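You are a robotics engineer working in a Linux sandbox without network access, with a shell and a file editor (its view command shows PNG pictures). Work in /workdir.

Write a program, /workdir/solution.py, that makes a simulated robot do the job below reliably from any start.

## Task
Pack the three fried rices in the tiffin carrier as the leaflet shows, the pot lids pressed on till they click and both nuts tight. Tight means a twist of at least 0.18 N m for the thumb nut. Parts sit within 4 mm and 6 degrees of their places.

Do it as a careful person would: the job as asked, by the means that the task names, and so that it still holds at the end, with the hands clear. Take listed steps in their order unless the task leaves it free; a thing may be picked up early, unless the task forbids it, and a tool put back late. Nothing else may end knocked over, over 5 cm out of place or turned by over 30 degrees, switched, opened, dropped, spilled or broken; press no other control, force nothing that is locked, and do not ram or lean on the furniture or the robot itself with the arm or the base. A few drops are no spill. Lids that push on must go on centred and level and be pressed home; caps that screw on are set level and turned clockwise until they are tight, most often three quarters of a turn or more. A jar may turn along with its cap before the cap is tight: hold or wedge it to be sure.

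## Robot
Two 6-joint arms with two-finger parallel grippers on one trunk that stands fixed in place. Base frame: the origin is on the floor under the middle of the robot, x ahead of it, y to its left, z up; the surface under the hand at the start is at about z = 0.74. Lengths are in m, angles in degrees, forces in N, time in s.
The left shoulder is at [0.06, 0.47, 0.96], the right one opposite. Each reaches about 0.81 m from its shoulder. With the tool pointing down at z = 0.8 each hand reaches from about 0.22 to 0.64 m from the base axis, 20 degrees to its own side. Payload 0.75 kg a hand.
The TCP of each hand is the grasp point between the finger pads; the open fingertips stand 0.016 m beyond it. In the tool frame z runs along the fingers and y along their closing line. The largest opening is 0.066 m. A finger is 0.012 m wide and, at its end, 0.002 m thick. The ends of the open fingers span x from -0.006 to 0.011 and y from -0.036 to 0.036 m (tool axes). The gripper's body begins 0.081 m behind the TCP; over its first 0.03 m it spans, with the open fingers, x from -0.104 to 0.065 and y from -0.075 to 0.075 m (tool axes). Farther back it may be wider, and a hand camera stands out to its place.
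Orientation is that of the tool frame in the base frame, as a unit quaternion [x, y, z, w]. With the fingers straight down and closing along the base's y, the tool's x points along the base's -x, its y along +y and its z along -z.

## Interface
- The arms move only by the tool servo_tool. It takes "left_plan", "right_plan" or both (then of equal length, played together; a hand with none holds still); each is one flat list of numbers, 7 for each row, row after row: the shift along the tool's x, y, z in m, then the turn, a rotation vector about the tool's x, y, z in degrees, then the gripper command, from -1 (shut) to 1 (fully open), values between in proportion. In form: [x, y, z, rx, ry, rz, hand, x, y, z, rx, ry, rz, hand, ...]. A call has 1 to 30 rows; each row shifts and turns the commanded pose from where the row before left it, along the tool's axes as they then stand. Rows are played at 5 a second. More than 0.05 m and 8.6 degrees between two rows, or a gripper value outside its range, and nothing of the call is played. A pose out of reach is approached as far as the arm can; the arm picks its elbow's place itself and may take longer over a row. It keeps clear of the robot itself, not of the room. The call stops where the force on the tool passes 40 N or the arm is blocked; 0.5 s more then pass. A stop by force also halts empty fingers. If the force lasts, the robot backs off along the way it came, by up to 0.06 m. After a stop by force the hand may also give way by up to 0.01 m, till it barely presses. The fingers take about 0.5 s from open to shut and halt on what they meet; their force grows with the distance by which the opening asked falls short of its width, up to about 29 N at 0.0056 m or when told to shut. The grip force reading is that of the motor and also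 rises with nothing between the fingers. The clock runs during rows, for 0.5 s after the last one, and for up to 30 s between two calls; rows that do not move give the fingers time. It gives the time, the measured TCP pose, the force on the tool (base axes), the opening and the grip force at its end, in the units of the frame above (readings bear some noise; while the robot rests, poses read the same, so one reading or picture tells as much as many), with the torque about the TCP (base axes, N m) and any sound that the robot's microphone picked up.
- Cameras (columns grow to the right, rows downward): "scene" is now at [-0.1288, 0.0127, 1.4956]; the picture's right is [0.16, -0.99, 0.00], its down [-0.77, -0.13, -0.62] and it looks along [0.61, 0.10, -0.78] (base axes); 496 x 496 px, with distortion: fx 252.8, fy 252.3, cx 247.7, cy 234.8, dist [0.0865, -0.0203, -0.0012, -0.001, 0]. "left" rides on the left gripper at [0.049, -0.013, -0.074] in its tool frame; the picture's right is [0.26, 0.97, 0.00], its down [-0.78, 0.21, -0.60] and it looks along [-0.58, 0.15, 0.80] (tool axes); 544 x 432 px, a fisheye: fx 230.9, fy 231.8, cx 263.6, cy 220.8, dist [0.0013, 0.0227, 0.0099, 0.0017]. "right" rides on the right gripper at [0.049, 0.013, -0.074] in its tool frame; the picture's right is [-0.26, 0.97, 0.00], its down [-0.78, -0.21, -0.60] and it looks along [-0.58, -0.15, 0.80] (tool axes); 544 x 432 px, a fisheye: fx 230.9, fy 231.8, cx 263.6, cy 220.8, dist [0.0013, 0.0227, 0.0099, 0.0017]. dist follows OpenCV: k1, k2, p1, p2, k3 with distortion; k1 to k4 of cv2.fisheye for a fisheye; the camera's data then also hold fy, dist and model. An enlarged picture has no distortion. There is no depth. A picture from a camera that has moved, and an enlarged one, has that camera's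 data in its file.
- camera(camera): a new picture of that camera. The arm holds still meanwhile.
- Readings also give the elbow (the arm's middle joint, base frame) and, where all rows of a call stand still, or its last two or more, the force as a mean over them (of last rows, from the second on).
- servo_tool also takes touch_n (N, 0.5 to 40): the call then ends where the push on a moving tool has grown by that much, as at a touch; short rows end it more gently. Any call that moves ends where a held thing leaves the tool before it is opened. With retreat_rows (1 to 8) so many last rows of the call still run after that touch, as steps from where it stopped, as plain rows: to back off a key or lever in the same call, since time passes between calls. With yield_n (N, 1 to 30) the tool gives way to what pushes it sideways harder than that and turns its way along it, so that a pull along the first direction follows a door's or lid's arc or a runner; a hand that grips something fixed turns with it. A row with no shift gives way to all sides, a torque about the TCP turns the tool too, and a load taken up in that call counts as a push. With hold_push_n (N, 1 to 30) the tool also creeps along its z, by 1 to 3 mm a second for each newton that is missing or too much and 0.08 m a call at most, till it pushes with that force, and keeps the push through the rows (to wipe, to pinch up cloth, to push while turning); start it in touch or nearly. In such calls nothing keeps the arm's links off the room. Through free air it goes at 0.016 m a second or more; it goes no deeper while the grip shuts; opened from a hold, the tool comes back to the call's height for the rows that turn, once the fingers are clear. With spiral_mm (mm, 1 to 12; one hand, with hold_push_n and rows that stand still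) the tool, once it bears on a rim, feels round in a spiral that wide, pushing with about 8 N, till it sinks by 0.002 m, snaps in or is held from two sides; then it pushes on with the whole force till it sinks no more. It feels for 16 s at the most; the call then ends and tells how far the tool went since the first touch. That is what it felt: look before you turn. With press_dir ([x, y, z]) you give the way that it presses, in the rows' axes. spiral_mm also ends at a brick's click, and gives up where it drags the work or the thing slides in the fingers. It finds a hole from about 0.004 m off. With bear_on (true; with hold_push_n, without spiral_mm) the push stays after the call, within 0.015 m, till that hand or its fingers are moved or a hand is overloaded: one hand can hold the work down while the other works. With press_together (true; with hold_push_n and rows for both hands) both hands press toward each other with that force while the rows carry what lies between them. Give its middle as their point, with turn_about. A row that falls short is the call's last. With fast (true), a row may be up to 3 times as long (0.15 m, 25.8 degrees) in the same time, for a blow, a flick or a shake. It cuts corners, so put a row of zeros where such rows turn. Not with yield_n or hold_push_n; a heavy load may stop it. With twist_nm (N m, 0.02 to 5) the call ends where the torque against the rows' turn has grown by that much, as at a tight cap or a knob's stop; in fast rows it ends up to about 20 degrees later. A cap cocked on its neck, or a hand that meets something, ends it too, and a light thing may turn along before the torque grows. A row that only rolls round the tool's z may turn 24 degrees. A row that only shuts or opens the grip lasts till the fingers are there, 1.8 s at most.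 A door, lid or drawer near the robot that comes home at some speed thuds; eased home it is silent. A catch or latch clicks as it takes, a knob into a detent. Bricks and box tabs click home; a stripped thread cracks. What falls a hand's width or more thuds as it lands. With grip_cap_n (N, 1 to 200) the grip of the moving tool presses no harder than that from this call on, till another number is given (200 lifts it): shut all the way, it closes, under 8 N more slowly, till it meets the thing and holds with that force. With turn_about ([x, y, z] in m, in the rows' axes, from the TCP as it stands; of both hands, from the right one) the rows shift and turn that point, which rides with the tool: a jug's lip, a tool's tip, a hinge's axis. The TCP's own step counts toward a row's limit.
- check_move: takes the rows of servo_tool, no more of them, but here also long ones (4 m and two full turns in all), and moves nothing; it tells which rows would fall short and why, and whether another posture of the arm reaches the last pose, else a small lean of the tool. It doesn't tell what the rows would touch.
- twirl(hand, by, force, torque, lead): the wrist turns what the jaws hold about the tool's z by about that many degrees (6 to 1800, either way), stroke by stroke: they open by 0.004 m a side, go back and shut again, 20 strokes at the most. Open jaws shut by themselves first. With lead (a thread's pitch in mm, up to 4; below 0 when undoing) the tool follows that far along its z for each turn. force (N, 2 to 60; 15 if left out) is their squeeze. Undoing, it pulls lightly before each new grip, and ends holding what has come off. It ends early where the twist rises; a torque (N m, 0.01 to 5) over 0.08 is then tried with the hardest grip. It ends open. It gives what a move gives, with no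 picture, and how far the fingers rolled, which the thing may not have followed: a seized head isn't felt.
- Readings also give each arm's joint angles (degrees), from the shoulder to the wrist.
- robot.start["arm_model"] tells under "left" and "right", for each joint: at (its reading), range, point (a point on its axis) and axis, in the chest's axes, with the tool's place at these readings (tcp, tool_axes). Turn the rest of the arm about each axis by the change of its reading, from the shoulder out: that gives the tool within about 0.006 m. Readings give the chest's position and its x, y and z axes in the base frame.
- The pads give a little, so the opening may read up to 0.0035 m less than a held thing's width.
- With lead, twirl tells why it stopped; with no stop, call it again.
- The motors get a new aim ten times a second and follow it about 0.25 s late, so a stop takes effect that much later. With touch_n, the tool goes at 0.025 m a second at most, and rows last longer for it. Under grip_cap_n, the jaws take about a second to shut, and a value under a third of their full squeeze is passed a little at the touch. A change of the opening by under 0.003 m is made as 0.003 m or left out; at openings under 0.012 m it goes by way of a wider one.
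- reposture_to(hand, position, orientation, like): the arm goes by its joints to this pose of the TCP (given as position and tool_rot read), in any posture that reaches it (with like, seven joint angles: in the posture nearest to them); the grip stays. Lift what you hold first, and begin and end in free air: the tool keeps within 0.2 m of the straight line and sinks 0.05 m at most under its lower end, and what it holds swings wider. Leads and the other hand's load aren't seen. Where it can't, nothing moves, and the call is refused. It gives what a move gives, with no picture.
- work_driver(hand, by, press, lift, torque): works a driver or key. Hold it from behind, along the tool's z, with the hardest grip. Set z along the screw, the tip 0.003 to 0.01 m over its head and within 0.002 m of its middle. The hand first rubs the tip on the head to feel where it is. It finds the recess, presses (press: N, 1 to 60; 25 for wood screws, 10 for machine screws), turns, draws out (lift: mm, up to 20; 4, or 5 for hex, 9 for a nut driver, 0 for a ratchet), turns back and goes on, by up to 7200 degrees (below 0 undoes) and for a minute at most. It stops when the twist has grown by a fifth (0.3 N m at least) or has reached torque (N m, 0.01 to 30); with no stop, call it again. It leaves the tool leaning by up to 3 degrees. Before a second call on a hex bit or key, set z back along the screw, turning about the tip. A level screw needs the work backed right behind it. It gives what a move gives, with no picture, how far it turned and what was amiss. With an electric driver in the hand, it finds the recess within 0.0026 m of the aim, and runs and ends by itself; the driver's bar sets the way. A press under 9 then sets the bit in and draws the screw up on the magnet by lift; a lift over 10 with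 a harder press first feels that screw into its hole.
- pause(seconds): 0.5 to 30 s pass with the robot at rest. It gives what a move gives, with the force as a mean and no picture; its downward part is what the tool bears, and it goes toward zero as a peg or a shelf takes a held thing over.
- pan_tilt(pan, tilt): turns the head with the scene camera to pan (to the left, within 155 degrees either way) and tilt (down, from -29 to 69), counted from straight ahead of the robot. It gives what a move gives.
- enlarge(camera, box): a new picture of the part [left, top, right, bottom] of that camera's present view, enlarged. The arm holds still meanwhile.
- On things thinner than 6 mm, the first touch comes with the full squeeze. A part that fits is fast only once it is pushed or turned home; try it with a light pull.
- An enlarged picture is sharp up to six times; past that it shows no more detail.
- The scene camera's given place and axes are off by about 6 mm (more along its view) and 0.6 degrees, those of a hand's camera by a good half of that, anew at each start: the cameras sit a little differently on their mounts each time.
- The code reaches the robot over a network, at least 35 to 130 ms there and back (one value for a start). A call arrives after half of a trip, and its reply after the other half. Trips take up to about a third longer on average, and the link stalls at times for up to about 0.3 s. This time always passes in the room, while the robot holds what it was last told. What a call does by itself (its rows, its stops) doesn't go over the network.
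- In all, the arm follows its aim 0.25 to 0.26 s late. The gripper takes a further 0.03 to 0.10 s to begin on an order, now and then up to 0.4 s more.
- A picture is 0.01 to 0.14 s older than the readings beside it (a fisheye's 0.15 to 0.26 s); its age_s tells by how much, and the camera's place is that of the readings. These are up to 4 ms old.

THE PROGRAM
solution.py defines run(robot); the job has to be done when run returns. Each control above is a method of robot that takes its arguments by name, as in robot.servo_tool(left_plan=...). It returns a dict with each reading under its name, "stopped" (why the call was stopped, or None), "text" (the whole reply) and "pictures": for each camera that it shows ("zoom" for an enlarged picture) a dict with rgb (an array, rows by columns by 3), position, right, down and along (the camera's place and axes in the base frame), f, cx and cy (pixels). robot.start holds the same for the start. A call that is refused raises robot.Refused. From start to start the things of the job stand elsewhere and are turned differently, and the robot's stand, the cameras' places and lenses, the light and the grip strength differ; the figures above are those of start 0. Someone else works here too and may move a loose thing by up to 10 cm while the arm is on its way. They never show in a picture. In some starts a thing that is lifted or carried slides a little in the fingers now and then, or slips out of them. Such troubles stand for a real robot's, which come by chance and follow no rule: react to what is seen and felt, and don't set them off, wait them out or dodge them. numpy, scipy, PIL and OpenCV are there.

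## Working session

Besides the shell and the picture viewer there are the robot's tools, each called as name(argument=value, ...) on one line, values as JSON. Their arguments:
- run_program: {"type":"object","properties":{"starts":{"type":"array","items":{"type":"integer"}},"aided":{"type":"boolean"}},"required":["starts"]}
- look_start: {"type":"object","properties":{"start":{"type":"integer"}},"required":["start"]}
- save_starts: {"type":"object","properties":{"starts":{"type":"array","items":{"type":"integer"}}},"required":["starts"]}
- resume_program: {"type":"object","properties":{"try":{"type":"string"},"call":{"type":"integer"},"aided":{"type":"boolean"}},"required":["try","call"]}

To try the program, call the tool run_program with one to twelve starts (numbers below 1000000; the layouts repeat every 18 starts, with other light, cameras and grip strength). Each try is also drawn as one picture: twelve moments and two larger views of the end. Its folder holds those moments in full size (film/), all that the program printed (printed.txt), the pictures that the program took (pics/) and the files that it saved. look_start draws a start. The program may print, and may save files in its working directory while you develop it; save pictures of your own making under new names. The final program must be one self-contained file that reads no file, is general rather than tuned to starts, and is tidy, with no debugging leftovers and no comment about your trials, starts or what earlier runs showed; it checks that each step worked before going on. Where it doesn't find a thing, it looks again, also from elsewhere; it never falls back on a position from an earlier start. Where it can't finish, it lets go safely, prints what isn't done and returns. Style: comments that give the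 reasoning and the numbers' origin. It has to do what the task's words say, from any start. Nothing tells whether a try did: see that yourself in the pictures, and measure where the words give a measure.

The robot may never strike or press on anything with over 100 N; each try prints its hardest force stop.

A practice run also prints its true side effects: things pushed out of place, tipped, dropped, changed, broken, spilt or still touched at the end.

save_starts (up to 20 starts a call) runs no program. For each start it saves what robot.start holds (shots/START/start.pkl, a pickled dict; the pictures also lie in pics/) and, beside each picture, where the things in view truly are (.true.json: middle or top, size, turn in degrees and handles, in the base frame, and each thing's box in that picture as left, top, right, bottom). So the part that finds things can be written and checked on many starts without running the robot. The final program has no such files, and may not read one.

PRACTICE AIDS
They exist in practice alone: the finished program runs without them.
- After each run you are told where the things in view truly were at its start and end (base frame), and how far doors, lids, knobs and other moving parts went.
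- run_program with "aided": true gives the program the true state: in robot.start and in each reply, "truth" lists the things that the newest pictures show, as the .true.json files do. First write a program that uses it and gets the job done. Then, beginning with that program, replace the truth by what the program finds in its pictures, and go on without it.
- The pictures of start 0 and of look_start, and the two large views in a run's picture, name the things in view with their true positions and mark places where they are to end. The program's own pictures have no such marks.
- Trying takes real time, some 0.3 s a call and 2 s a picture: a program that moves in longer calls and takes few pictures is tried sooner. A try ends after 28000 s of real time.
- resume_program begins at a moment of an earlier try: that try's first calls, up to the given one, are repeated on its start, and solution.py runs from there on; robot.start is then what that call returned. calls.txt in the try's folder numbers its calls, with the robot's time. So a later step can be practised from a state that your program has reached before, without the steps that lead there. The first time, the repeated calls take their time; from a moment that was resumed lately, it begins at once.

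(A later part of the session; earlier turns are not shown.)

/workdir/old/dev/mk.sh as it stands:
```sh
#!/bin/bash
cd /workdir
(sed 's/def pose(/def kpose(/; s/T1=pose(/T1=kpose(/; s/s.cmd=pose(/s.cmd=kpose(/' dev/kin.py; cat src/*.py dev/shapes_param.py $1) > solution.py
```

View /workdir/tmp/a.png

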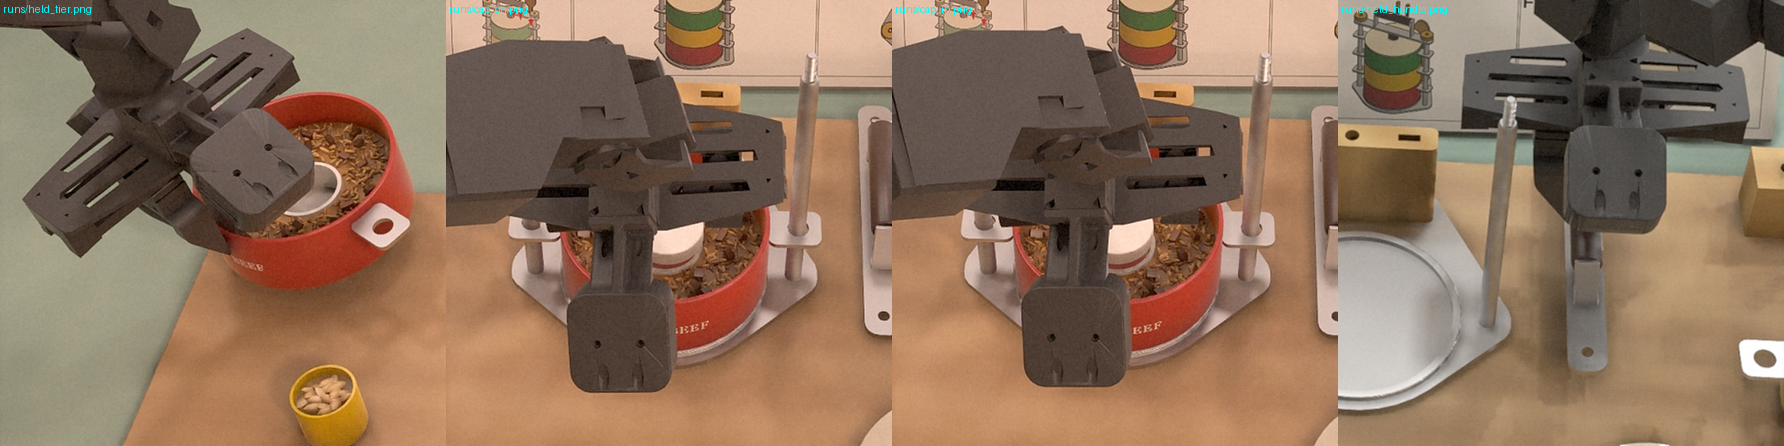

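View /workdir/runs/008_start39/film.png

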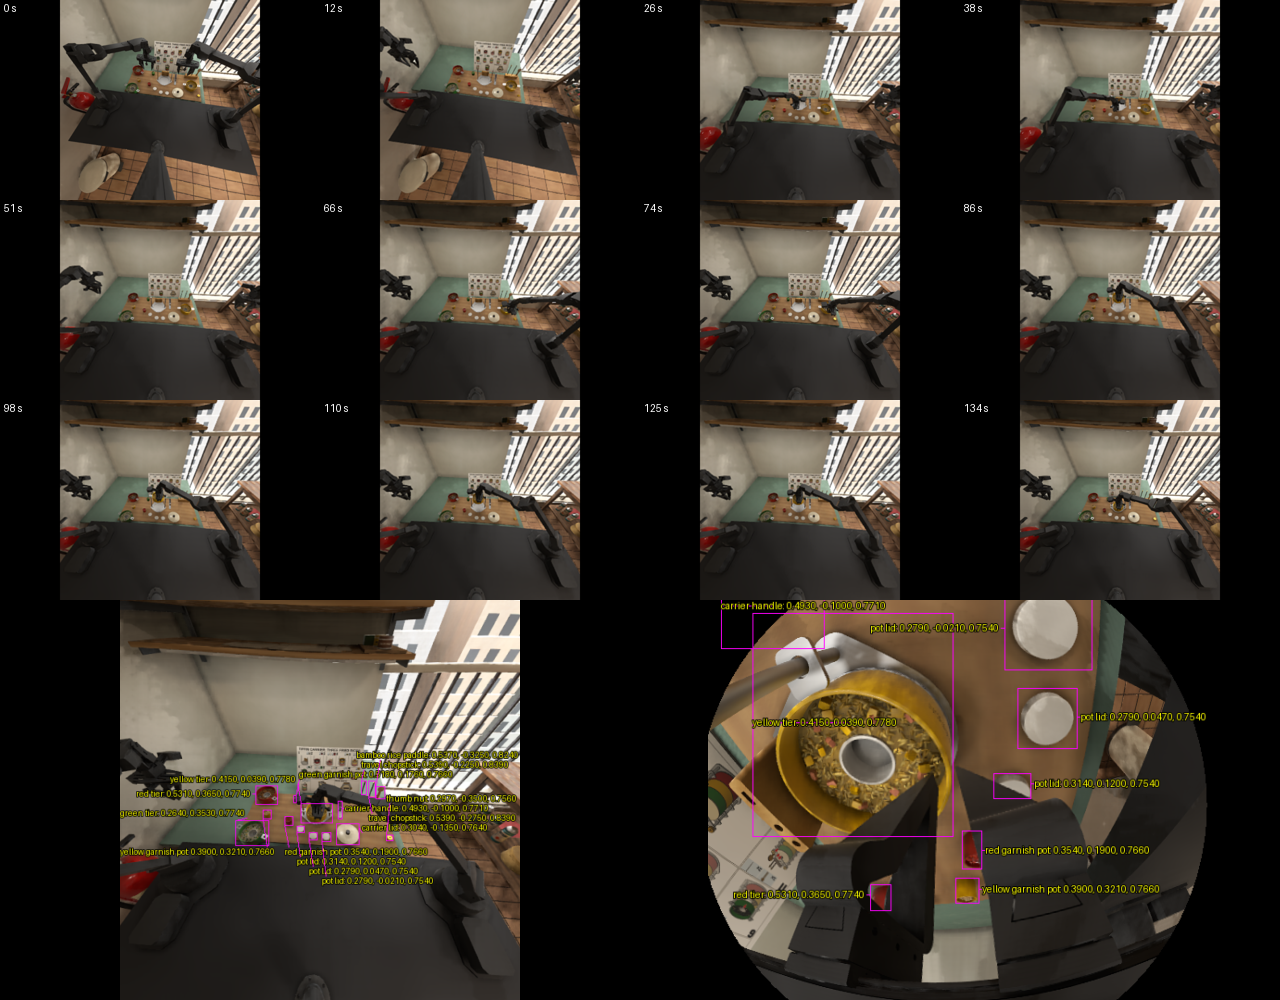

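```bash
cd /workdir; ls; wc -l src/* dev/*; cat dev/mk.sh; cat src/00_head.py src/10_geometry.py
```

```text
dev
lay.py
mont.py
old
pics
runs
shots
solution.py
src
start0
tmp
     9 src/00_head.py
   105 src/10_geometry.py
   135 src/20_shapes.py
   186 src/25_parts.py
   264 src/30_vision.py
   184 src/50_arm.py
   196 src/60_cell.py
    92 src/70_handling.py
    37 dev/bundle.py
    64 dev/dims.py
    30 dev/dims2.py
    58 dev/e3.py
    54 dev/e4.py
     3 dev/env.py
    40 dev/err.py
    10 dev/f1.py
    29 dev/f2.py
    35 dev/f3.py
    47 dev/f4.py
    18 dev/fake.py
    23 dev/g1.py
    62 dev/h.py
    17 dev/id1.py
     6 dev/id2.py
    17 dev/id3.py
    11 dev/id4.py
     9 dev/id5.py
    63 dev/kin.py
     3 dev/mk.sh
    11 dev/plot.py
    84 dev/shapes_param.py
     8 dev/t1.py
    17 dev/t2.py
     8 dev/t3.py
     9 dev/t4.py
    29 dev/util.py
    86 dev/x1.py
  2059 total
#!/bin/bash
cd /workdir
cat src/*.py "$@" > solution.py
from functools import lru_cache
from itertools import product

import cv2
import numpy as np
from scipy.spatial import ConvexHull
from scipy.spatial.transform import Rotation

PIXEL_ORIGIN = 0.5
# ---------------------------------------------------------------- geometry
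MM = 0.001
UP = np.array([0.0, 0.0, 1.0])
rad, deg, norm = np.radians, np.degrees, np.linalg.norm


def rot_x(a):
    c, s = np.cos(a), np.sin(a)
    return np.array([[1, 0, 0], [0, c, -s], [0, s, c]])


def rot_y(a):
    c, s = np.cos(a), np.sin(a)
    return np.array([[c, 0, s], [0, 1, 0], [-s, 0, c]])


def rot_z(a):
    c, s = np.cos(a), np.sin(a)
    return np.array([[c, -s, 0], [s, c, 0], [0, 0, 1]])


def rot(vector):
    """Rotation matrix of a rotation vector."""
    return cv2.Rodrigues(np.array(vector, float))[0]


def rotvec(R):
    return Rotation.from_matrix(R).as_rotvec()


def pose(p=(0, 0, 0), R=None):
    T = np.eye(4)
    T[:3, 3] = p
    if R is not None:
        T[:3, :3] = R
    return T


def inv(T):
    return pose(-T[:3, :3].T @ T[:3, 3], T[:3, :3].T)


def apply(T, points):
    return np.asarray(points, float) @ T[:3, :3].T + T[:3, 3]


def shifted(T, shift):
    return pose(T[:3, 3] + shift, T[:3, :3])


def twisted(T, twist, centre=None):
    """T moved by a twist (shift, rotation vector about centre), in base axes."""
    centre = T[:3, 3] if centre is None else centre
    R = rot(twist[3:])
    return pose(centre + twist[:3] + R @ (T[:3, 3] - centre), R @ T[:3, :3])


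def twist_to(A, B):
    """The twist about A's origin that takes pose A to pose B."""
    return np.r_[B[:3, 3] - A[:3, 3], rotvec(B[:3, :3] @ A[:3, :3].T)]


def unit(v):
    v = np.asarray(v, float)
    return v / np.maximum(norm(v, axis=-1, keepdims=True), 1e-12)


def cross(a, b):
    """np.cross without its overhead."""
    return np.stack([a[..., 1] * b[..., 2] - a[..., 2] * b[..., 1],
                     a[..., 2] * b[..., 0] - a[..., 0] * b[..., 2],
                     a[..., 0] * b[..., 1] - a[..., 1] * b[..., 0]], -1)


def align(a, b):
    """The smallest rotation that takes direction a to direction b."""
    axis = cross(a, b)
    return rot(unit(axis) * np.arctan2(norm(axis), a @ b))


def yaw_of(T):
    return np.arctan2(T[1, 0] - T[0, 1], T[0, 0] + T[1, 1])


def tilt_of(T):
    return np.arccos(np.clip(T[2, 2], -1, 1))


def wrap(a, period=2 * np.pi):
    return (a + period / 2) % period - period / 2


def heading(a):
    return np.array([np.cos(a), np.sin(a), 0.0])


def raised(T, height):
    return shifted(T, UP * height)


def blend(A, B, step, turn=rad(6)):
    """Poses on the straight way from A to B, without A, at most step and turn apart."""
    twist = twist_to(A, B)
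    n = int(max(norm(twist[:3]) / step, norm(twist[3:]) / turn)) + 1
    return [twisted(A, twist * k / n) for k in range(1, n + 1)]
```

```bash
cd /workdir; cat src/20_shapes.py src/25_parts.py
```

```text
# ---------------------------------------------------------------- shapes
class Shape:
    """A rigid thing as a few primitives in its own frame. They are given in mm and kept in m.

    It knows its edges (to find it in pictures), what it hides from a camera,
    and the distance to its solid (to keep the hands clear of it).
    """

    def __init__(self, step=1.0):
        self.step = step * MM
        self.points, self.tangents, self.cloud = np.zeros((3, 0, 3))
        self.cones, self.tubes, self.boxes, self.hulls = [], [], [], []

    def _edge(self, points, tangents):
        self.points = np.vstack([self.points, points * MM])
        self.tangents = np.vstack([self.tangents, unit(tangents)])

    def _solid(self, points):
        self.cloud = np.vstack([self.cloud, np.array(points) * MM])
        self.low, self.high = self.cloud.min(0), self.cloud.max(0)
        self.middle, self.radius = (self.low + self.high) / 2, norm(self.high - self.low) / 2

    def line(self, *corners):
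        for a, b in zip(np.array(corners, float), np.array(corners[1:], float)):
            n = max(2, int(norm(b - a) * MM / self.step))
            self._edge(a + np.outer((np.arange(n) + 0.5) / n, b - a), np.tile(b - a, (n, 1)))

    def circle(self, r, z, at=(0, 0), arc=(0, 2 * np.pi)):
        span = arc[1] - arc[0]
        n = max(int(r * MM * span / self.step), int(span * 5), 2)
        a = arc[0] + span * (np.arange(n) + 0.5) / n
        c, s = np.cos(a), np.sin(a)
        self._edge(np.c_[at[0] + r * c, at[1] + r * s, np.full(n, z)], np.c_[-s, c, 0 * a])

    def outline(self, circles, z):
        """A belt round circles (x, y, r), which are listed anticlockwise."""
        normals = []
        for (x0, y0, r0), (x1, y1, r1) in zip(circles, circles[1:] + circles[:1]):
            normals.append(np.arctan2(y1 - y0, x1 - x0) - np.arccos((r0 - r1) / np.hypot(x1 - x0, y1 - y0)))
            self.line([x0, y0, z] + r0 * heading(normals[-1]), [x1, y1, z] + r1 * heading(normals[-1]))
        for (x, y, r), a, b in zip(circles, np.roll(normals, 1), normals):
            self.circle(r, z, (x, y), (a, a + (b - a) % (2 * np.pi)))

    def sides(self, r0, z0, r1, z1, at=(0, 0)):
        """The two outlines of an upright cone; they move with the viewpoint."""
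        self.cones.append((r0 * MM, z0 * MM, r1 * MM, z1 * MM, np.array(at) * MM))

    def tube(self, r, z0, z1, at=(0, 0), bore=0.0):
        self.tubes.append((r * MM, z0 * MM, z1 * MM, np.array(at) * MM, bore * MM))
        turns = np.linspace(0, 2 * np.pi, 4 * int(r / 5 + 1), endpoint=False)
        levels = np.linspace(z0, z1, 2 + int((z1 - z0) / max(10, r)))
        self._solid([[*at, z] + r * heading(a) for a in turns for z in levels])

    def cylinder(self, r, z0, z1, at=(0, 0)):
        self.circle(r, z0, at)
        self.circle(r, z1, at)
        self.sides(r, z0, r, z1, at)
        self.tube(r, z0, z1, at)

    def box(self, xs, ys, zs):
        low, high = np.sort([xs, ys, zs]).T
        self.boxes.append((low * MM, high * MM))
        grid = np.array(list(product(*(np.linspace(a, b, min(2 + int((b - a) / 12), 14)) for a, b in zip(low, high)))))
        self._solid(grid[((grid == low) | (grid == high)).sum(1) >= 2])

    def hull(self, corners):
        self.hulls.append(np.unique(ConvexHull(np.array(corners) * MM).equations.round(6), axis=0))
        self._solid(corners)

    def edges(self, eye):
        """Edge points and their tangents as seen from eye (own frame)."""
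        P, D = [self.points], [self.tangents]
        for r0, z0, r1, z1, at in self.cones:
            v = eye[:2] - at
            r_eye = r0 + (r1 - r0) * (eye[2] - z0) / (z1 - z0)
            if norm(v) <= abs(r_eye) * 1.02:
                continue
            n = max(3, int(abs(z1 - z0) / self.step))
            for sign in (-1, 1):
                u = heading(np.arctan2(v[1], v[0]) + sign * np.arccos(r_eye / norm(v)))
                a, b = np.r_[at, z0] + r0 * u, np.r_[at, z1] + r1 * u
                P.append(a + np.outer((np.arange(n) + 0.5) / n, b - a))
                D.append(np.tile(unit(b - a), (n, 1)))
        return np.vstack(P), np.vstack(D)

    def hides(self, points, eye, slack):
        """Which sight lines from points to eye (own frame) pass through the solid,
        made smaller by slack so that a thing does not hide its own edges."""
        d = eye - points
        d[np.abs(d) < 1e-9] = 1e-9
        hidden = np.zeros(len(points), bool)

        def slab(low, high, p, d):
            t0, t1 = (low - p) / d, (high - p) / d
            return np.maximum(np.minimum(t0, t1).max(1), 0), np.minimum(np.maximum(t0, t1).min(1), 1)

        t0, t1 = slab(self.low + min(slack, 0), self.high - min(slack, 0), points, d)
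        near = np.flatnonzero(t0 < t1)
        if not len(near):
            return hidden
        p, d = points[near], d[near]
        hit = np.zeros(len(near), bool)
        for low, high in self.boxes:
            t0, t1 = slab(low + slack, high - slack, p, d)
            hit |= t0 < t1
        a = (d[:, :2] ** 2).sum(1)
        for r, z0, z1, at, bore in self.tubes:
            t0, t1 = slab(z0 + slack, z1 - slack, p[:, 2:], d[:, 2:])
            o = p[:, :2] - at
            closest = np.clip(-(o * d[:, :2]).sum(1) / a, t0, t1)
            r_at = [norm(o + t[:, None] * d[:, :2], axis=1) for t in (closest, t0, t1)]
            hit |= (t0 < t1) & (r_at[0] < r - slack) & (np.maximum(r_at[1], r_at[2]) > bore + slack)
        for planes in self.hulls:
            rate = d @ planes[:, :3].T
            t = -(p @ planes[:, :3].T + planes[:, 3] + slack) / np.where(rate == 0, 1e-12, rate)
            hit |= np.where(rate < 0, t, 0).max(1).clip(0) < np.where(rate >= 0, t, 1).min(1).clip(max=1)
        hidden[near] = hit
        return hidden

    def distance(self, p):
        """Signed distance from points (own frame) to the solid."""
        best = np.full(len(p), np.inf)

        def outside(gaps):
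            return norm(np.maximum(gaps, 0), axis=1) + np.minimum(gaps.max(1), 0)

        for low, high in self.boxes:
            best = np.minimum(best, outside(np.maximum(low - p, p - high)))
        for r, z0, z1, at, bore in self.tubes:
            rho = np.hypot(p[:, 0] - at[0], p[:, 1] - at[1])
            side = np.maximum(rho - r, bore - rho) if bore else rho - r
            best = np.minimum(best, outside(np.c_[side, np.maximum(z0 - p[:, 2], p[:, 2] - z1)]))
        for planes in self.hulls:
            best = np.minimum(best, (p @ planes[:, :3].T + planes[:, 3]).max(1))
        return best
# ---------------------------------------------------------------- the parts
# All sizes are in mm, measured from close-up pictures. A part's origin is the middle of its underside.
ROD = 76        # the rods, and the holes for them, lie this far from the carrier's axis
BOTH = (-1, 1)


def make_tier():
    s = Shape()
    s.circle(60, 49.5)
    s.circle(57.1, 49.5)
    s.circle(60, 4.3)
    s.sides(60, 4.3, 60, 48)
    s.tube(60, 4.3, 49.5, bore=57.1)
    s.tube(59, 4.3, 26)                                 # the rice
    s.tube(55.5, 0, 4.3)                                # the foot
    s.circle(21.4, 28)                                  # the well for the pot
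    s.circle(19, 28)
    for k in BOTH:                                      # the lugs
        s.line([-12, k * 62, 43], [-12, k * 84, 43])
        s.line([12, k * 62, 43], [12, k * 84, 43])
        s.line([-8, k * 89, 43], [8, k * 89, 43])
        s.circle(5.5, 43, (0, k * ROD))
        s.box((-12, 12), (k * 59, k * 89), (40, 43))
    return s


def make_pot():
    s = Shape()
    s.cylinder(18, 1.5, 34)
    s.circle(16.5, 34)
    s.tube(16.5, 0, 1.5)
    return s


def make_cap():
    s = Shape()
    s.cylinder(20.6, 0, 9.6)
    return s


def make_lid():
    s = Shape()
    s.cylinder(60, 5.5, 8.8)
    s.tube(55.5, 0, 5.5)
    s.tube(35, 8.8, 11.5)
    s.cylinder(10.3, 13.6, 29.6)                        # the knob
    return s


def make_frame():
    s = Shape()
    s.circle(60.3, 7.1)
    s.circle(56.4, 7.1)
    s.outline([(0, 0, 66.3), (0, -ROD, 15.2), (90.8, -41.5, 4), (90.8, 41.5, 4), (0, ROD, 15.2)], 3.7)
    s.tube(66, 0, 3.7)
    for k in BOTH:
        at = (0, k * ROD)
        s.tube(15, 0, 3.7, at)
        s.cylinder(5, 4, 171, at)
        s.sides(2.9, 172, 2.9, 186, at)                 # the threaded tip
        s.circle(1.9, 188, at)
        s.tube(2.9, 171, 187.5, at)
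        s.line([82 + k * 9, -39, 70], [82 + k * 9, 39, 70])
        s.line([77, k * 43, 70], [87, k * 43, 70])
    s.line([73, -39, 4], [73, 39, 4])                   # the cutlery holder
    s.box((73, 91), (-43, 43), (0, 70))
    s.circle(4.2, 70, (82, 30))
    s.circle(4.2, 70, (82, 8))
    s.line([79.4, -32.6, 70], [84.6, -32.6, 70], [84.6, -19.4, 70], [79.4, -19.4, 70], [79.4, -32.6, 70])
    return s


def make_handle():
    s = Shape()
    s.outline([(0, -78, 11), (0, 78, 11)], 3.8)
    s.box((-11, 11), (-84, 84), (0, 3.8))
    for k in BOTH:
        s.circle(3.2, 3.8, (0, k * ROD))
        s.line([-7, k * 42.4, 4], [-7, k * 42.4, 41], [7, k * 42.4, 41], [7, k * 42.4, 4])
        s.box((-7, 7), (k * 40, k * 42.4), (3.8, 41))
    s.box((-6.5, 6.5), (-40, 40), (30, 43))             # the grip
    return s


def make_nut():
    s = Shape(0.6)
    s.cylinder(13, 5.5, 14)
    s.circle(2.7, 14)
    s.cylinder(6.8, 0, 5.5)
    return s


def make_stick():
    s = Shape()
    s.sides(2.6, 0, 3.5, 180)
    s.circle(2.6, 0)
    s.circle(3.5, 168)                                  # the brass end
    s.circle(3.5, 180)
    s.tube(2.6, 0, 90)
    s.tube(3, 90, 180)
    return s


def make_paddle():
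    s = Shape()
    for k in BOTH:
        s.line([0, k * 6, 0], [0, k * 6, 105])
    s.line(*[[0, 17 * np.sin(a), 128 - 23 * np.cos(a)] for a in np.linspace(0.4, 2 * np.pi - 0.4, 24)])
    s.box((-2, 2), (-6, 6), (0, 149))
    s.box((-2, 2), (-14, 14), (116, 140))
    return s


def make_board():
    """The board with its cutlery rack. The origin is the middle of its top."""
    s = Shape(3)
    s.line([-170, -410, 0], [170, -410, 0], [170, 410, 0], [-170, 410, 0], [-170, -410, 0])
    s.line([-170, -410, -8], [-170, 410, -8])
    s.box((-170, 170), (-410, 410), (-9, 0))
    corners = [(118, -375), (152, -375), (152, -235), (118, -235), (118, -375)]
    for z in (0, 45):
        s.line(*[[x, y, z] for x, y in corners])
    for x, y in corners[:4]:
        s.line([x, y, 0], [x, y, 45])
    s.box((118, 152), (-375, -235), (0, 45))
    return s


SHAPES = {"tier": make_tier(), "pot": make_pot(), "cap": make_cap(), "lid": make_lid(), "frame": make_frame(),
          "handle": make_handle(), "nut": make_nut(), "stick": make_stick(), "paddle": make_paddle(),
          "board": make_board()}

TIPS = np.array([3.5, 0, 16]) * MM      # the middle of the fingertips in the tool frame


@lru_cache(None)
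def fingers(opening):
    """The fingers and their rail in the tool frame, at an opening in mm. They are
    wedges, whose inner faces part by 6 degrees each behind the tips."""
    s = Shape(0.5)
    for k in BOTH:
        def finger(*corners):
            return [[x, k * (opening / 2 + y), z] for x, y, z in corners]
        s.line(*finger((7.7, 0, 16), (-0.6, -0.1, 15.6)))
        s.line(*finger((-1.7, 0.06, 14), (-23.1, 6.08, -45)))
        s.line(*finger((8.7, 2.03, 16), (15.8, 18.05, -20)))
        s.line(*finger((1.6, 2.08, -4), (-13.3, 6.22, -45)))
        s.line(*finger((2.9, 2.15, -4), (8.3, 5.06, -32)))
        s.hull(finger((8, 0, 16), (-1, 0, 16), (8.7, 2, 16), (-1, 2, 16), (18, 5.6, -38), (19, 26, -38),
                      (-26, 7.5, -56), (-20, 26, -56), (18, 7.5, -56)))
        s.hull(finger(*[(x, y, z) for x, z in ((18, -38), (27, -45), (27, -53), (20, -60), (20, -81), (-26, -81), (-26, -56))
                        for y in ((16 - z) * 0.105, 27)]))
    s.box((-30, 26), (-75, 75), (-95, -81))
    return s


def make_body():
    """The rest of the hand in the tool frame."""
    s = Shape()
    s.box((-30, 30), (-75, 75), (-95, -81))             # the rail
    s.box((-45, 30), (-32, 32), (-215, -95))            # motor and wrist
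    s.box((-110, -45), (-22, 22), (-140, -88))          # a mount on the far side
    s.box((30, 66), (-26, 26), (-105, -72))             # the hand camera
    return s


BODY = make_body()


class Thing:
    """A shape at a pose in the base frame."""

    def __init__(self, kind, T, shape=None, colour=None):
        self.kind, self.T, self.colour = kind, T, colour
        self.shape = shape or SHAPES[kind]

    def __repr__(self):
        return f"{self.colour} {self.kind}" if self.colour else self.kind

    @property
    def p(self):
        return self.T[:3, 3]

    @property
    def middle(self):
        return apply(self.T, self.shape.middle)
```

```bash
cd /workdir; cat src/30_vision.py
```

```text
# ---------------------------------------------------------------- pictures
# Changes are taken relative to the brightness, so that an edge's strength does not
# depend on the light. Colour counts more than brightness, which shadows change too.
TONE = np.array([[0.33, 1.1, 0.45], [0.34, -1.1, 0.45], [0.33, 0, -0.9]], np.float32)
EDGE = 0.03     # relative change per pixel that counts as half an edge


class View:
    """A picture with its camera. T is the camera's pose: right, down, along, place."""

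    def __init__(self, picture, T=None):
        self.rgb = np.asarray(picture["rgb"])
        self.height, self.width = self.rgb.shape[:2]
        self.f = np.array([picture["f"], picture.get("fy", picture["f"])])
        self.centre = np.array([picture["cx"], picture["cy"]]) - PIXEL_ORIGIN
        self.model, self.dist = picture.get("model"), picture.get("dist")
        axes = np.column_stack([picture[k] for k in ("right", "down", "along")])
        self.given = pose(picture["position"], Rotation.from_matrix(axes).as_matrix())
        self.T = self.given.copy() if T is None else T
        self.smooth = cv2.GaussianBlur(self.rgb.astype(np.float32), (0, 0), 0.8) + 14
        self._maps = {}

    def project(self, points):
        c = (points - self.T[:3, 3]) @ self.T[:3, :3]
        if self.model == "fisheye":
            rho = np.maximum(np.hypot(c[..., 0], c[..., 1]), 1e-9)
            a = np.arctan2(rho, c[..., 2])
            k, b = self.dist, np.minimum(a, 1.5) ** 2
            xy = c[..., :2] * (a * (1 + b * (k[0] + b * (k[1] + b * (k[2] + b * k[3])))) / rho)[..., None]
        else:
            xy = c[..., :2] / np.maximum(c[..., 2:], 1e-4)
            if self.dist is not None:
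                k1, k2, p1, p2, _ = self.dist
                x, y = xy[..., 0], xy[..., 1]
                b = np.minimum(x * x + y * y, 3.0)
                g = 1 + b * (k1 + b * k2)
                xy = np.stack([x * g + 2 * p1 * x * y + p2 * (b + 2 * x * x),
                               y * g + 2 * p2 * x * y + p1 * (b + 2 * y * y)], -1)
        return xy * self.f + self.centre

    def rays(self, pixels):
        """Unit sight lines (base axes) through pixels."""
        xy = (np.asarray(pixels, float).reshape(-1, 2) - self.centre) / self.f
        if self.model == "fisheye":
            r = np.maximum(norm(xy, axis=1), 1e-9)
            a, k = r.copy(), self.dist
            for _ in range(12):
                b = a * a
                a = 0.4 * a + 0.6 * r / (1 + b * (k[0] + b * (k[1] + b * (k[2] + b * k[3]))))
            c = np.c_[xy * (np.sin(a) / r)[:, None], np.cos(a)]
        else:
            if self.dist is not None:
                xy = cv2.undistortPoints(xy[:, None], np.eye(3), np.array(self.dist))[:, 0]
            c = unit(np.c_[xy, np.ones(len(xy))])
        return c @ self.T[:3, :3].T

    def on_level(self, pixels, z):
        """Where the sight lines through pixels meet the level z."""
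        d = self.rays(pixels)
        return self.T[:3, 3] + d * ((z - self.T[2, 3]) / np.minimum(d[:, 2], -1e-3))[:, None]

    def shows(self, uv, margin=3):
        ok = ((uv >= margin) & (uv <= np.array([self.width, self.height]) - 1 - margin)).all(-1)
        if self.model == "fisheye":     # the lens draws a circle of 272 px radius
            ok &= norm(uv - self.centre, axis=-1) < 266 - margin
        return ok

    def edge_maps(self, reach):
        """Edge strength (0..1) for 8 directions of the normal, spread by reach pixels."""
        if not self._maps:
            tone = cv2.transform(cv2.log(self.smooth), TONE.T)
            gx, gy = (cv2.Sobel(tone, -1, *d, scale=1 / 8) for d in ((1, 0), (0, 1)))
            xx, yy, xy = (cv2.GaussianBlur(cv2.transform(a * b, np.ones((1, 3))), (0, 0), 1.0)
                          for a, b in ((gx, gx), (gy, gy), (gx, gy)))
            scale = 1 / (xx + yy + EDGE ** 2)
            along, across = (xx - yy) * scale, 2 * xy * scale
            self._maps[0] = [np.maximum(along * np.float32(np.cos(a)) + across * np.float32(np.sin(a)), 0) ** 2
                             for a in np.arange(8) * np.pi / 4]
        if reach not in self._maps:
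            disc = cv2.getStructuringElement(cv2.MORPH_RECT, (2 * (reach // 2) + 1,) * 2)
            self._maps[reach] = np.array([cv2.blur(cv2.dilate(m, disc), (reach | 1,) * 2) for m in self._maps[0]])
        return self._maps[reach]


def sample(image, uv):
    """Bilinear samples of an image at pixel places of shape (n, m, 2)."""
    return cv2.remap(image, uv.astype(np.float32), None, cv2.INTER_LINEAR, borderMode=cv2.BORDER_REPLICATE)


class Freedom:
    """Things and views that may move together about centre, with covariance cov
    (shift in m, turn in rad, base axes)."""

    def __init__(self, members, centre, cov):
        self.members, self.centre = list(members), np.array(centre, float)
        values, vectors = np.linalg.eigh(np.diag(np.square(cov)) if np.ndim(cov) == 1 else cov)
        keep = values > 1e-14
        self.root = vectors[:, keep] * np.sqrt(values[keep])
        self.cov = self.root @ self.root.T


def spread(shift, turn):
    """Standard deviations for a Freedom from mm and degrees (one value or three)."""
    return np.r_[np.broadcast_to(shift, 3) * 1e-3, rad(np.broadcast_to(turn, 3))]


class Fit:
    """Moves things and cameras till the things' edges lie on the pictures' edges.

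    The unknowns x are the Freedoms' twists in units of their standard deviations.
    """

    def __init__(self, views, things, freedoms, blockers=(), gap=4.0):
        self.views, self.things, self.freedoms, self.gap = views, list(things), freedoms, gap
        self.blockers = [b for b in blockers if b not in self.things]
        self.start = {m: m.T for f in freedoms for m in f.members}
        self.cuts = np.cumsum([0] + [f.root.shape[1] for f in freedoms])
        self.x = np.zeros(self.cuts[-1])
        self.support, self.seen, self.score = {}, {}, 0.0

    def move_to(self, x):
        self.x = x
        for member, T in self.start.items():
            for i, f in reversed(list(enumerate(self.freedoms))):
                if member in f.members:
                    T = twisted(T, f.root @ x[self.cuts[i]:self.cuts[i + 1]], f.centre)
            member.T = T

    def pick(self, gap, margin=3):
        """Choose edge points that each view can see, about gap pixels apart."""
        self.picked = []
        for view in self.views:
            eye, parts = view.T[:3, 3], []
            for k, thing in enumerate(self.things):
                if not any((thing in f.members) != (view in f.members) for f in self.freedoms) and self.freedoms:
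                    continue
                P, D = thing.shape.edges(apply(inv(thing.T), eye))
                W = apply(thing.T, P)
                uv = view.project(W)
                run = norm(view.project(W + D @ thing.T[:3, :3].T * thing.shape.step) - uv, axis=1)
                ok = view.shows(uv, margin)
                total = np.cumsum(np.minimum(run / gap, 1) * ok)
                keep = np.flatnonzero(np.diff(np.floor(total), prepend=0) > 0)
                parts.append((np.full(len(keep), k), P[keep], D[keep], W[keep]))
            if not parts:
                continue
            owner, P, D, W = (np.concatenate(a) for a in zip(*parts))
            free = np.ones(len(W), bool)
            for thing in self.things + self.blockers:
                back = inv(thing.T)
                slack = 0.0003 if thing in self.things else -0.001
                free &= ~thing.shape.hides(apply(back, W), apply(back, eye), slack)
            if free.any():
                self.picked.append((view, owner[free], P[free], D[free]))

    def linearise(self):
        """For each view: pixels, normals, and how the pixels move with x."""
        poses = np.array([t.T for t in self.things])
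        for view, owner, P, D in self.picked:
            R = poses[owner, :3, :3]
            W = np.einsum("nij,nj->ni", R, P) + poses[owner, :3, 3]
            uv = view.project(W)
            G = np.stack([(view.project(W + e) - uv) / 1e-5 for e in np.eye(3) * 1e-5], -1)
            along = unit(np.einsum("nij,nj->ni", G, np.einsum("nij,nj->ni", R, D)))
            J = np.zeros((len(W), 2, len(self.x)))
            for i, f in enumerate(self.freedoms):
                sign = np.array([t in f.members for t in self.things], float)[owner] - (view in f.members)
                if sign.any():
                    full = np.concatenate([G, cross((W - f.centre)[:, None], G)], -1)
                    J[:, :, self.cuts[i]:self.cuts[i + 1]] = full @ f.root * sign[:, None, None]
            yield view, owner, uv, np.c_[-along[:, 1], along[:, 0]], J

    def search(self, tries=1500, points=350):
        """Coarse stage: random poses drawn from the prior, scored on spread edge
        maps, then drawn again closer and closer round the best ones."""
        self.pick(self.gap, margin=-20)
        data = list(self.linearise())
        if not data:
            return self
        rng = np.random.default_rng(0)
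        skip = max(1, sum(len(d[2]) for d in data) // points)
        data = [(v, uv[::skip], np.rint(np.arctan2(n[::skip, 1], n[::skip, 0]) * 8 / np.pi).astype(int) % 8, J[::skip])
                for v, _, uv, n, J in data]
        J = np.concatenate([d[3] for d in data]).reshape(-1, len(self.x))
        power, modes = np.linalg.eigh(J.T @ J * 2 / len(J))
        pixels = np.sqrt(np.maximum(power, 1e-9))     # mean pixel travel per sigma of each mode
        count = len(J) / 2
        best, radius = np.zeros((1, len(self.x))), pixels.max()
        while True:
            reach = int(np.clip(radius / 2.5, 1, 9)) | 1
            steps = rng.standard_normal((tries, len(self.x))) * np.minimum(radius / pixels, 1.2) @ modes.T
            X = best[np.arange(tries) % len(best)] + steps
            X[:len(best)] = best
            score = -0.004 * ((X + self.x) ** 2).sum(1)
            for view, uv, way, J in data:
                at = (X.astype(np.float32) @ J.reshape(-1, len(self.x)).T.astype(np.float32)
                      + (uv.ravel() + 0.5).astype(np.float32)).astype(np.int32)
                u, v = at[:, 0::2].clip(0, view.width - 1), at[:, 1::2].clip(0, view.height - 1)
                score += view.edge_maps(reach).ravel()[(way * view.height + v) * view.width + u].sum(1) / count
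            best = X[np.argsort(-score)[:max(4, int(min(radius, 10) * 4))]]
            if radius < 1.0:
                break
            radius *= 0.5
            tries = max(400, tries * 2 // 3)
        self.move_to(self.x + best[0])
        return self

    def refine(self, widths=(3.0, 1.5, 0.8)):
        """Fine stage: pull each point onto an edge along its normal, by weights
        that narrow from round to round (widths in pixels)."""
        information = np.eye(len(self.x))
        for turn, width in enumerate(widths):
            if turn in (0, len(widths) - 1):
                self.pick(self.gap)
            data = list(self.linearise())
            if not data:
                self.support = {t: 0.0 for t in self.things}
                self.seen = {t: 0 for t in self.things}
                return self
            found = [edge_peaks(view, uv, n, int(2.5 * width) + 3) for view, _, uv, n, _ in data]
            place, strength = (np.concatenate(a) for a in zip(*found))
            A = np.concatenate([np.einsum("ni,nij->nj", n, J) for _, _, _, n, J in data])
            owner = np.concatenate([d[1] for d in data])
            # Neighbouring points err alike, so a thing's points count as 40 at most.
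            share = np.minimum(1, 40 / np.bincount(owner).clip(1))[owner] ** 0.75
            dx = np.zeros(len(self.x))
            for w in (width, width * 0.8, width * 0.6, width * 0.6):
                w = max(w, 0.6)
                like = strength * np.exp(-0.5 * ((place - (A @ dx)[:, None]) / w) ** 2)
                total = like.sum(1)
                weight = total / (total + 0.15) * share / 0.5 ** 2
                target = (like * place).sum(1) / (total + 1e-9)
                information = np.eye(len(self.x)) + A.T @ (A * weight[:, None])
                dx = np.linalg.solve(information, A.T @ (weight * target) - self.x)
            self.move_to(self.x + dx)
        self.miss = place - (A @ dx)[:, None]
        self.hit = (strength * np.exp(-0.5 * self.miss ** 2)).max(1)
        self.seen = {t: int((owner == k).sum()) for k, t in enumerate(self.things)}
        self.support = {t: self.hit[owner == k].sum() / max(self.seen[t], 1) for k, t in enumerate(self.things)}
        self.score = self.hit.mean()
        self.cov = np.linalg.inv(information)
        for i, f in enumerate(self.freedoms):
            part = slice(self.cuts[i], self.cuts[i + 1])
            f.cov = f.root @ self.cov[part, part] @ f.root.T
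        return self


def edge_peaks(view, uv, normals, reach):
    """The three strongest edges within reach pixels along each normal:
    their offsets and strengths (0..1)."""
    steps = np.arange(-reach - 2, reach + 3)
    line = uv[:, None] + normals[:, None] * steps[:, None]
    side = 1.5 * np.c_[normals[:, 1], -normals[:, 0]][:, None]
    left, middle, right = (sample(view.smooth, line + s * side) for s in (-1, 0, 1))
    profile = (left + middle + right) / 3
    level = profile[:, :-4] + profile[:, 4:]
    rise = profile[:, 2:] - profile[:, :-2]
    a, b, c, skew = (np.sqrt((((d / level) @ TONE) ** 2).sum(2)) for d in
                     (rise[:, :-2], rise[:, 1:-1], rise[:, 2:], (right - left)[:, 2:-2]))
    # skew is large where an edge crosses at an angle.
    strength = ((b > a) & (b >= c)) * b * b / (b * b + 1.3 * skew ** 2 + EDGE ** 2)
    place = steps[2:-2] + 0.5 * (a - c) / np.minimum(a - 2 * b + c, -1e-9)
    top = np.argsort(-strength, 1)[:, :3]
    return np.take_along_axis(place, top, 1).clip(-reach, reach), np.take_along_axis(strength, top, 1)
```

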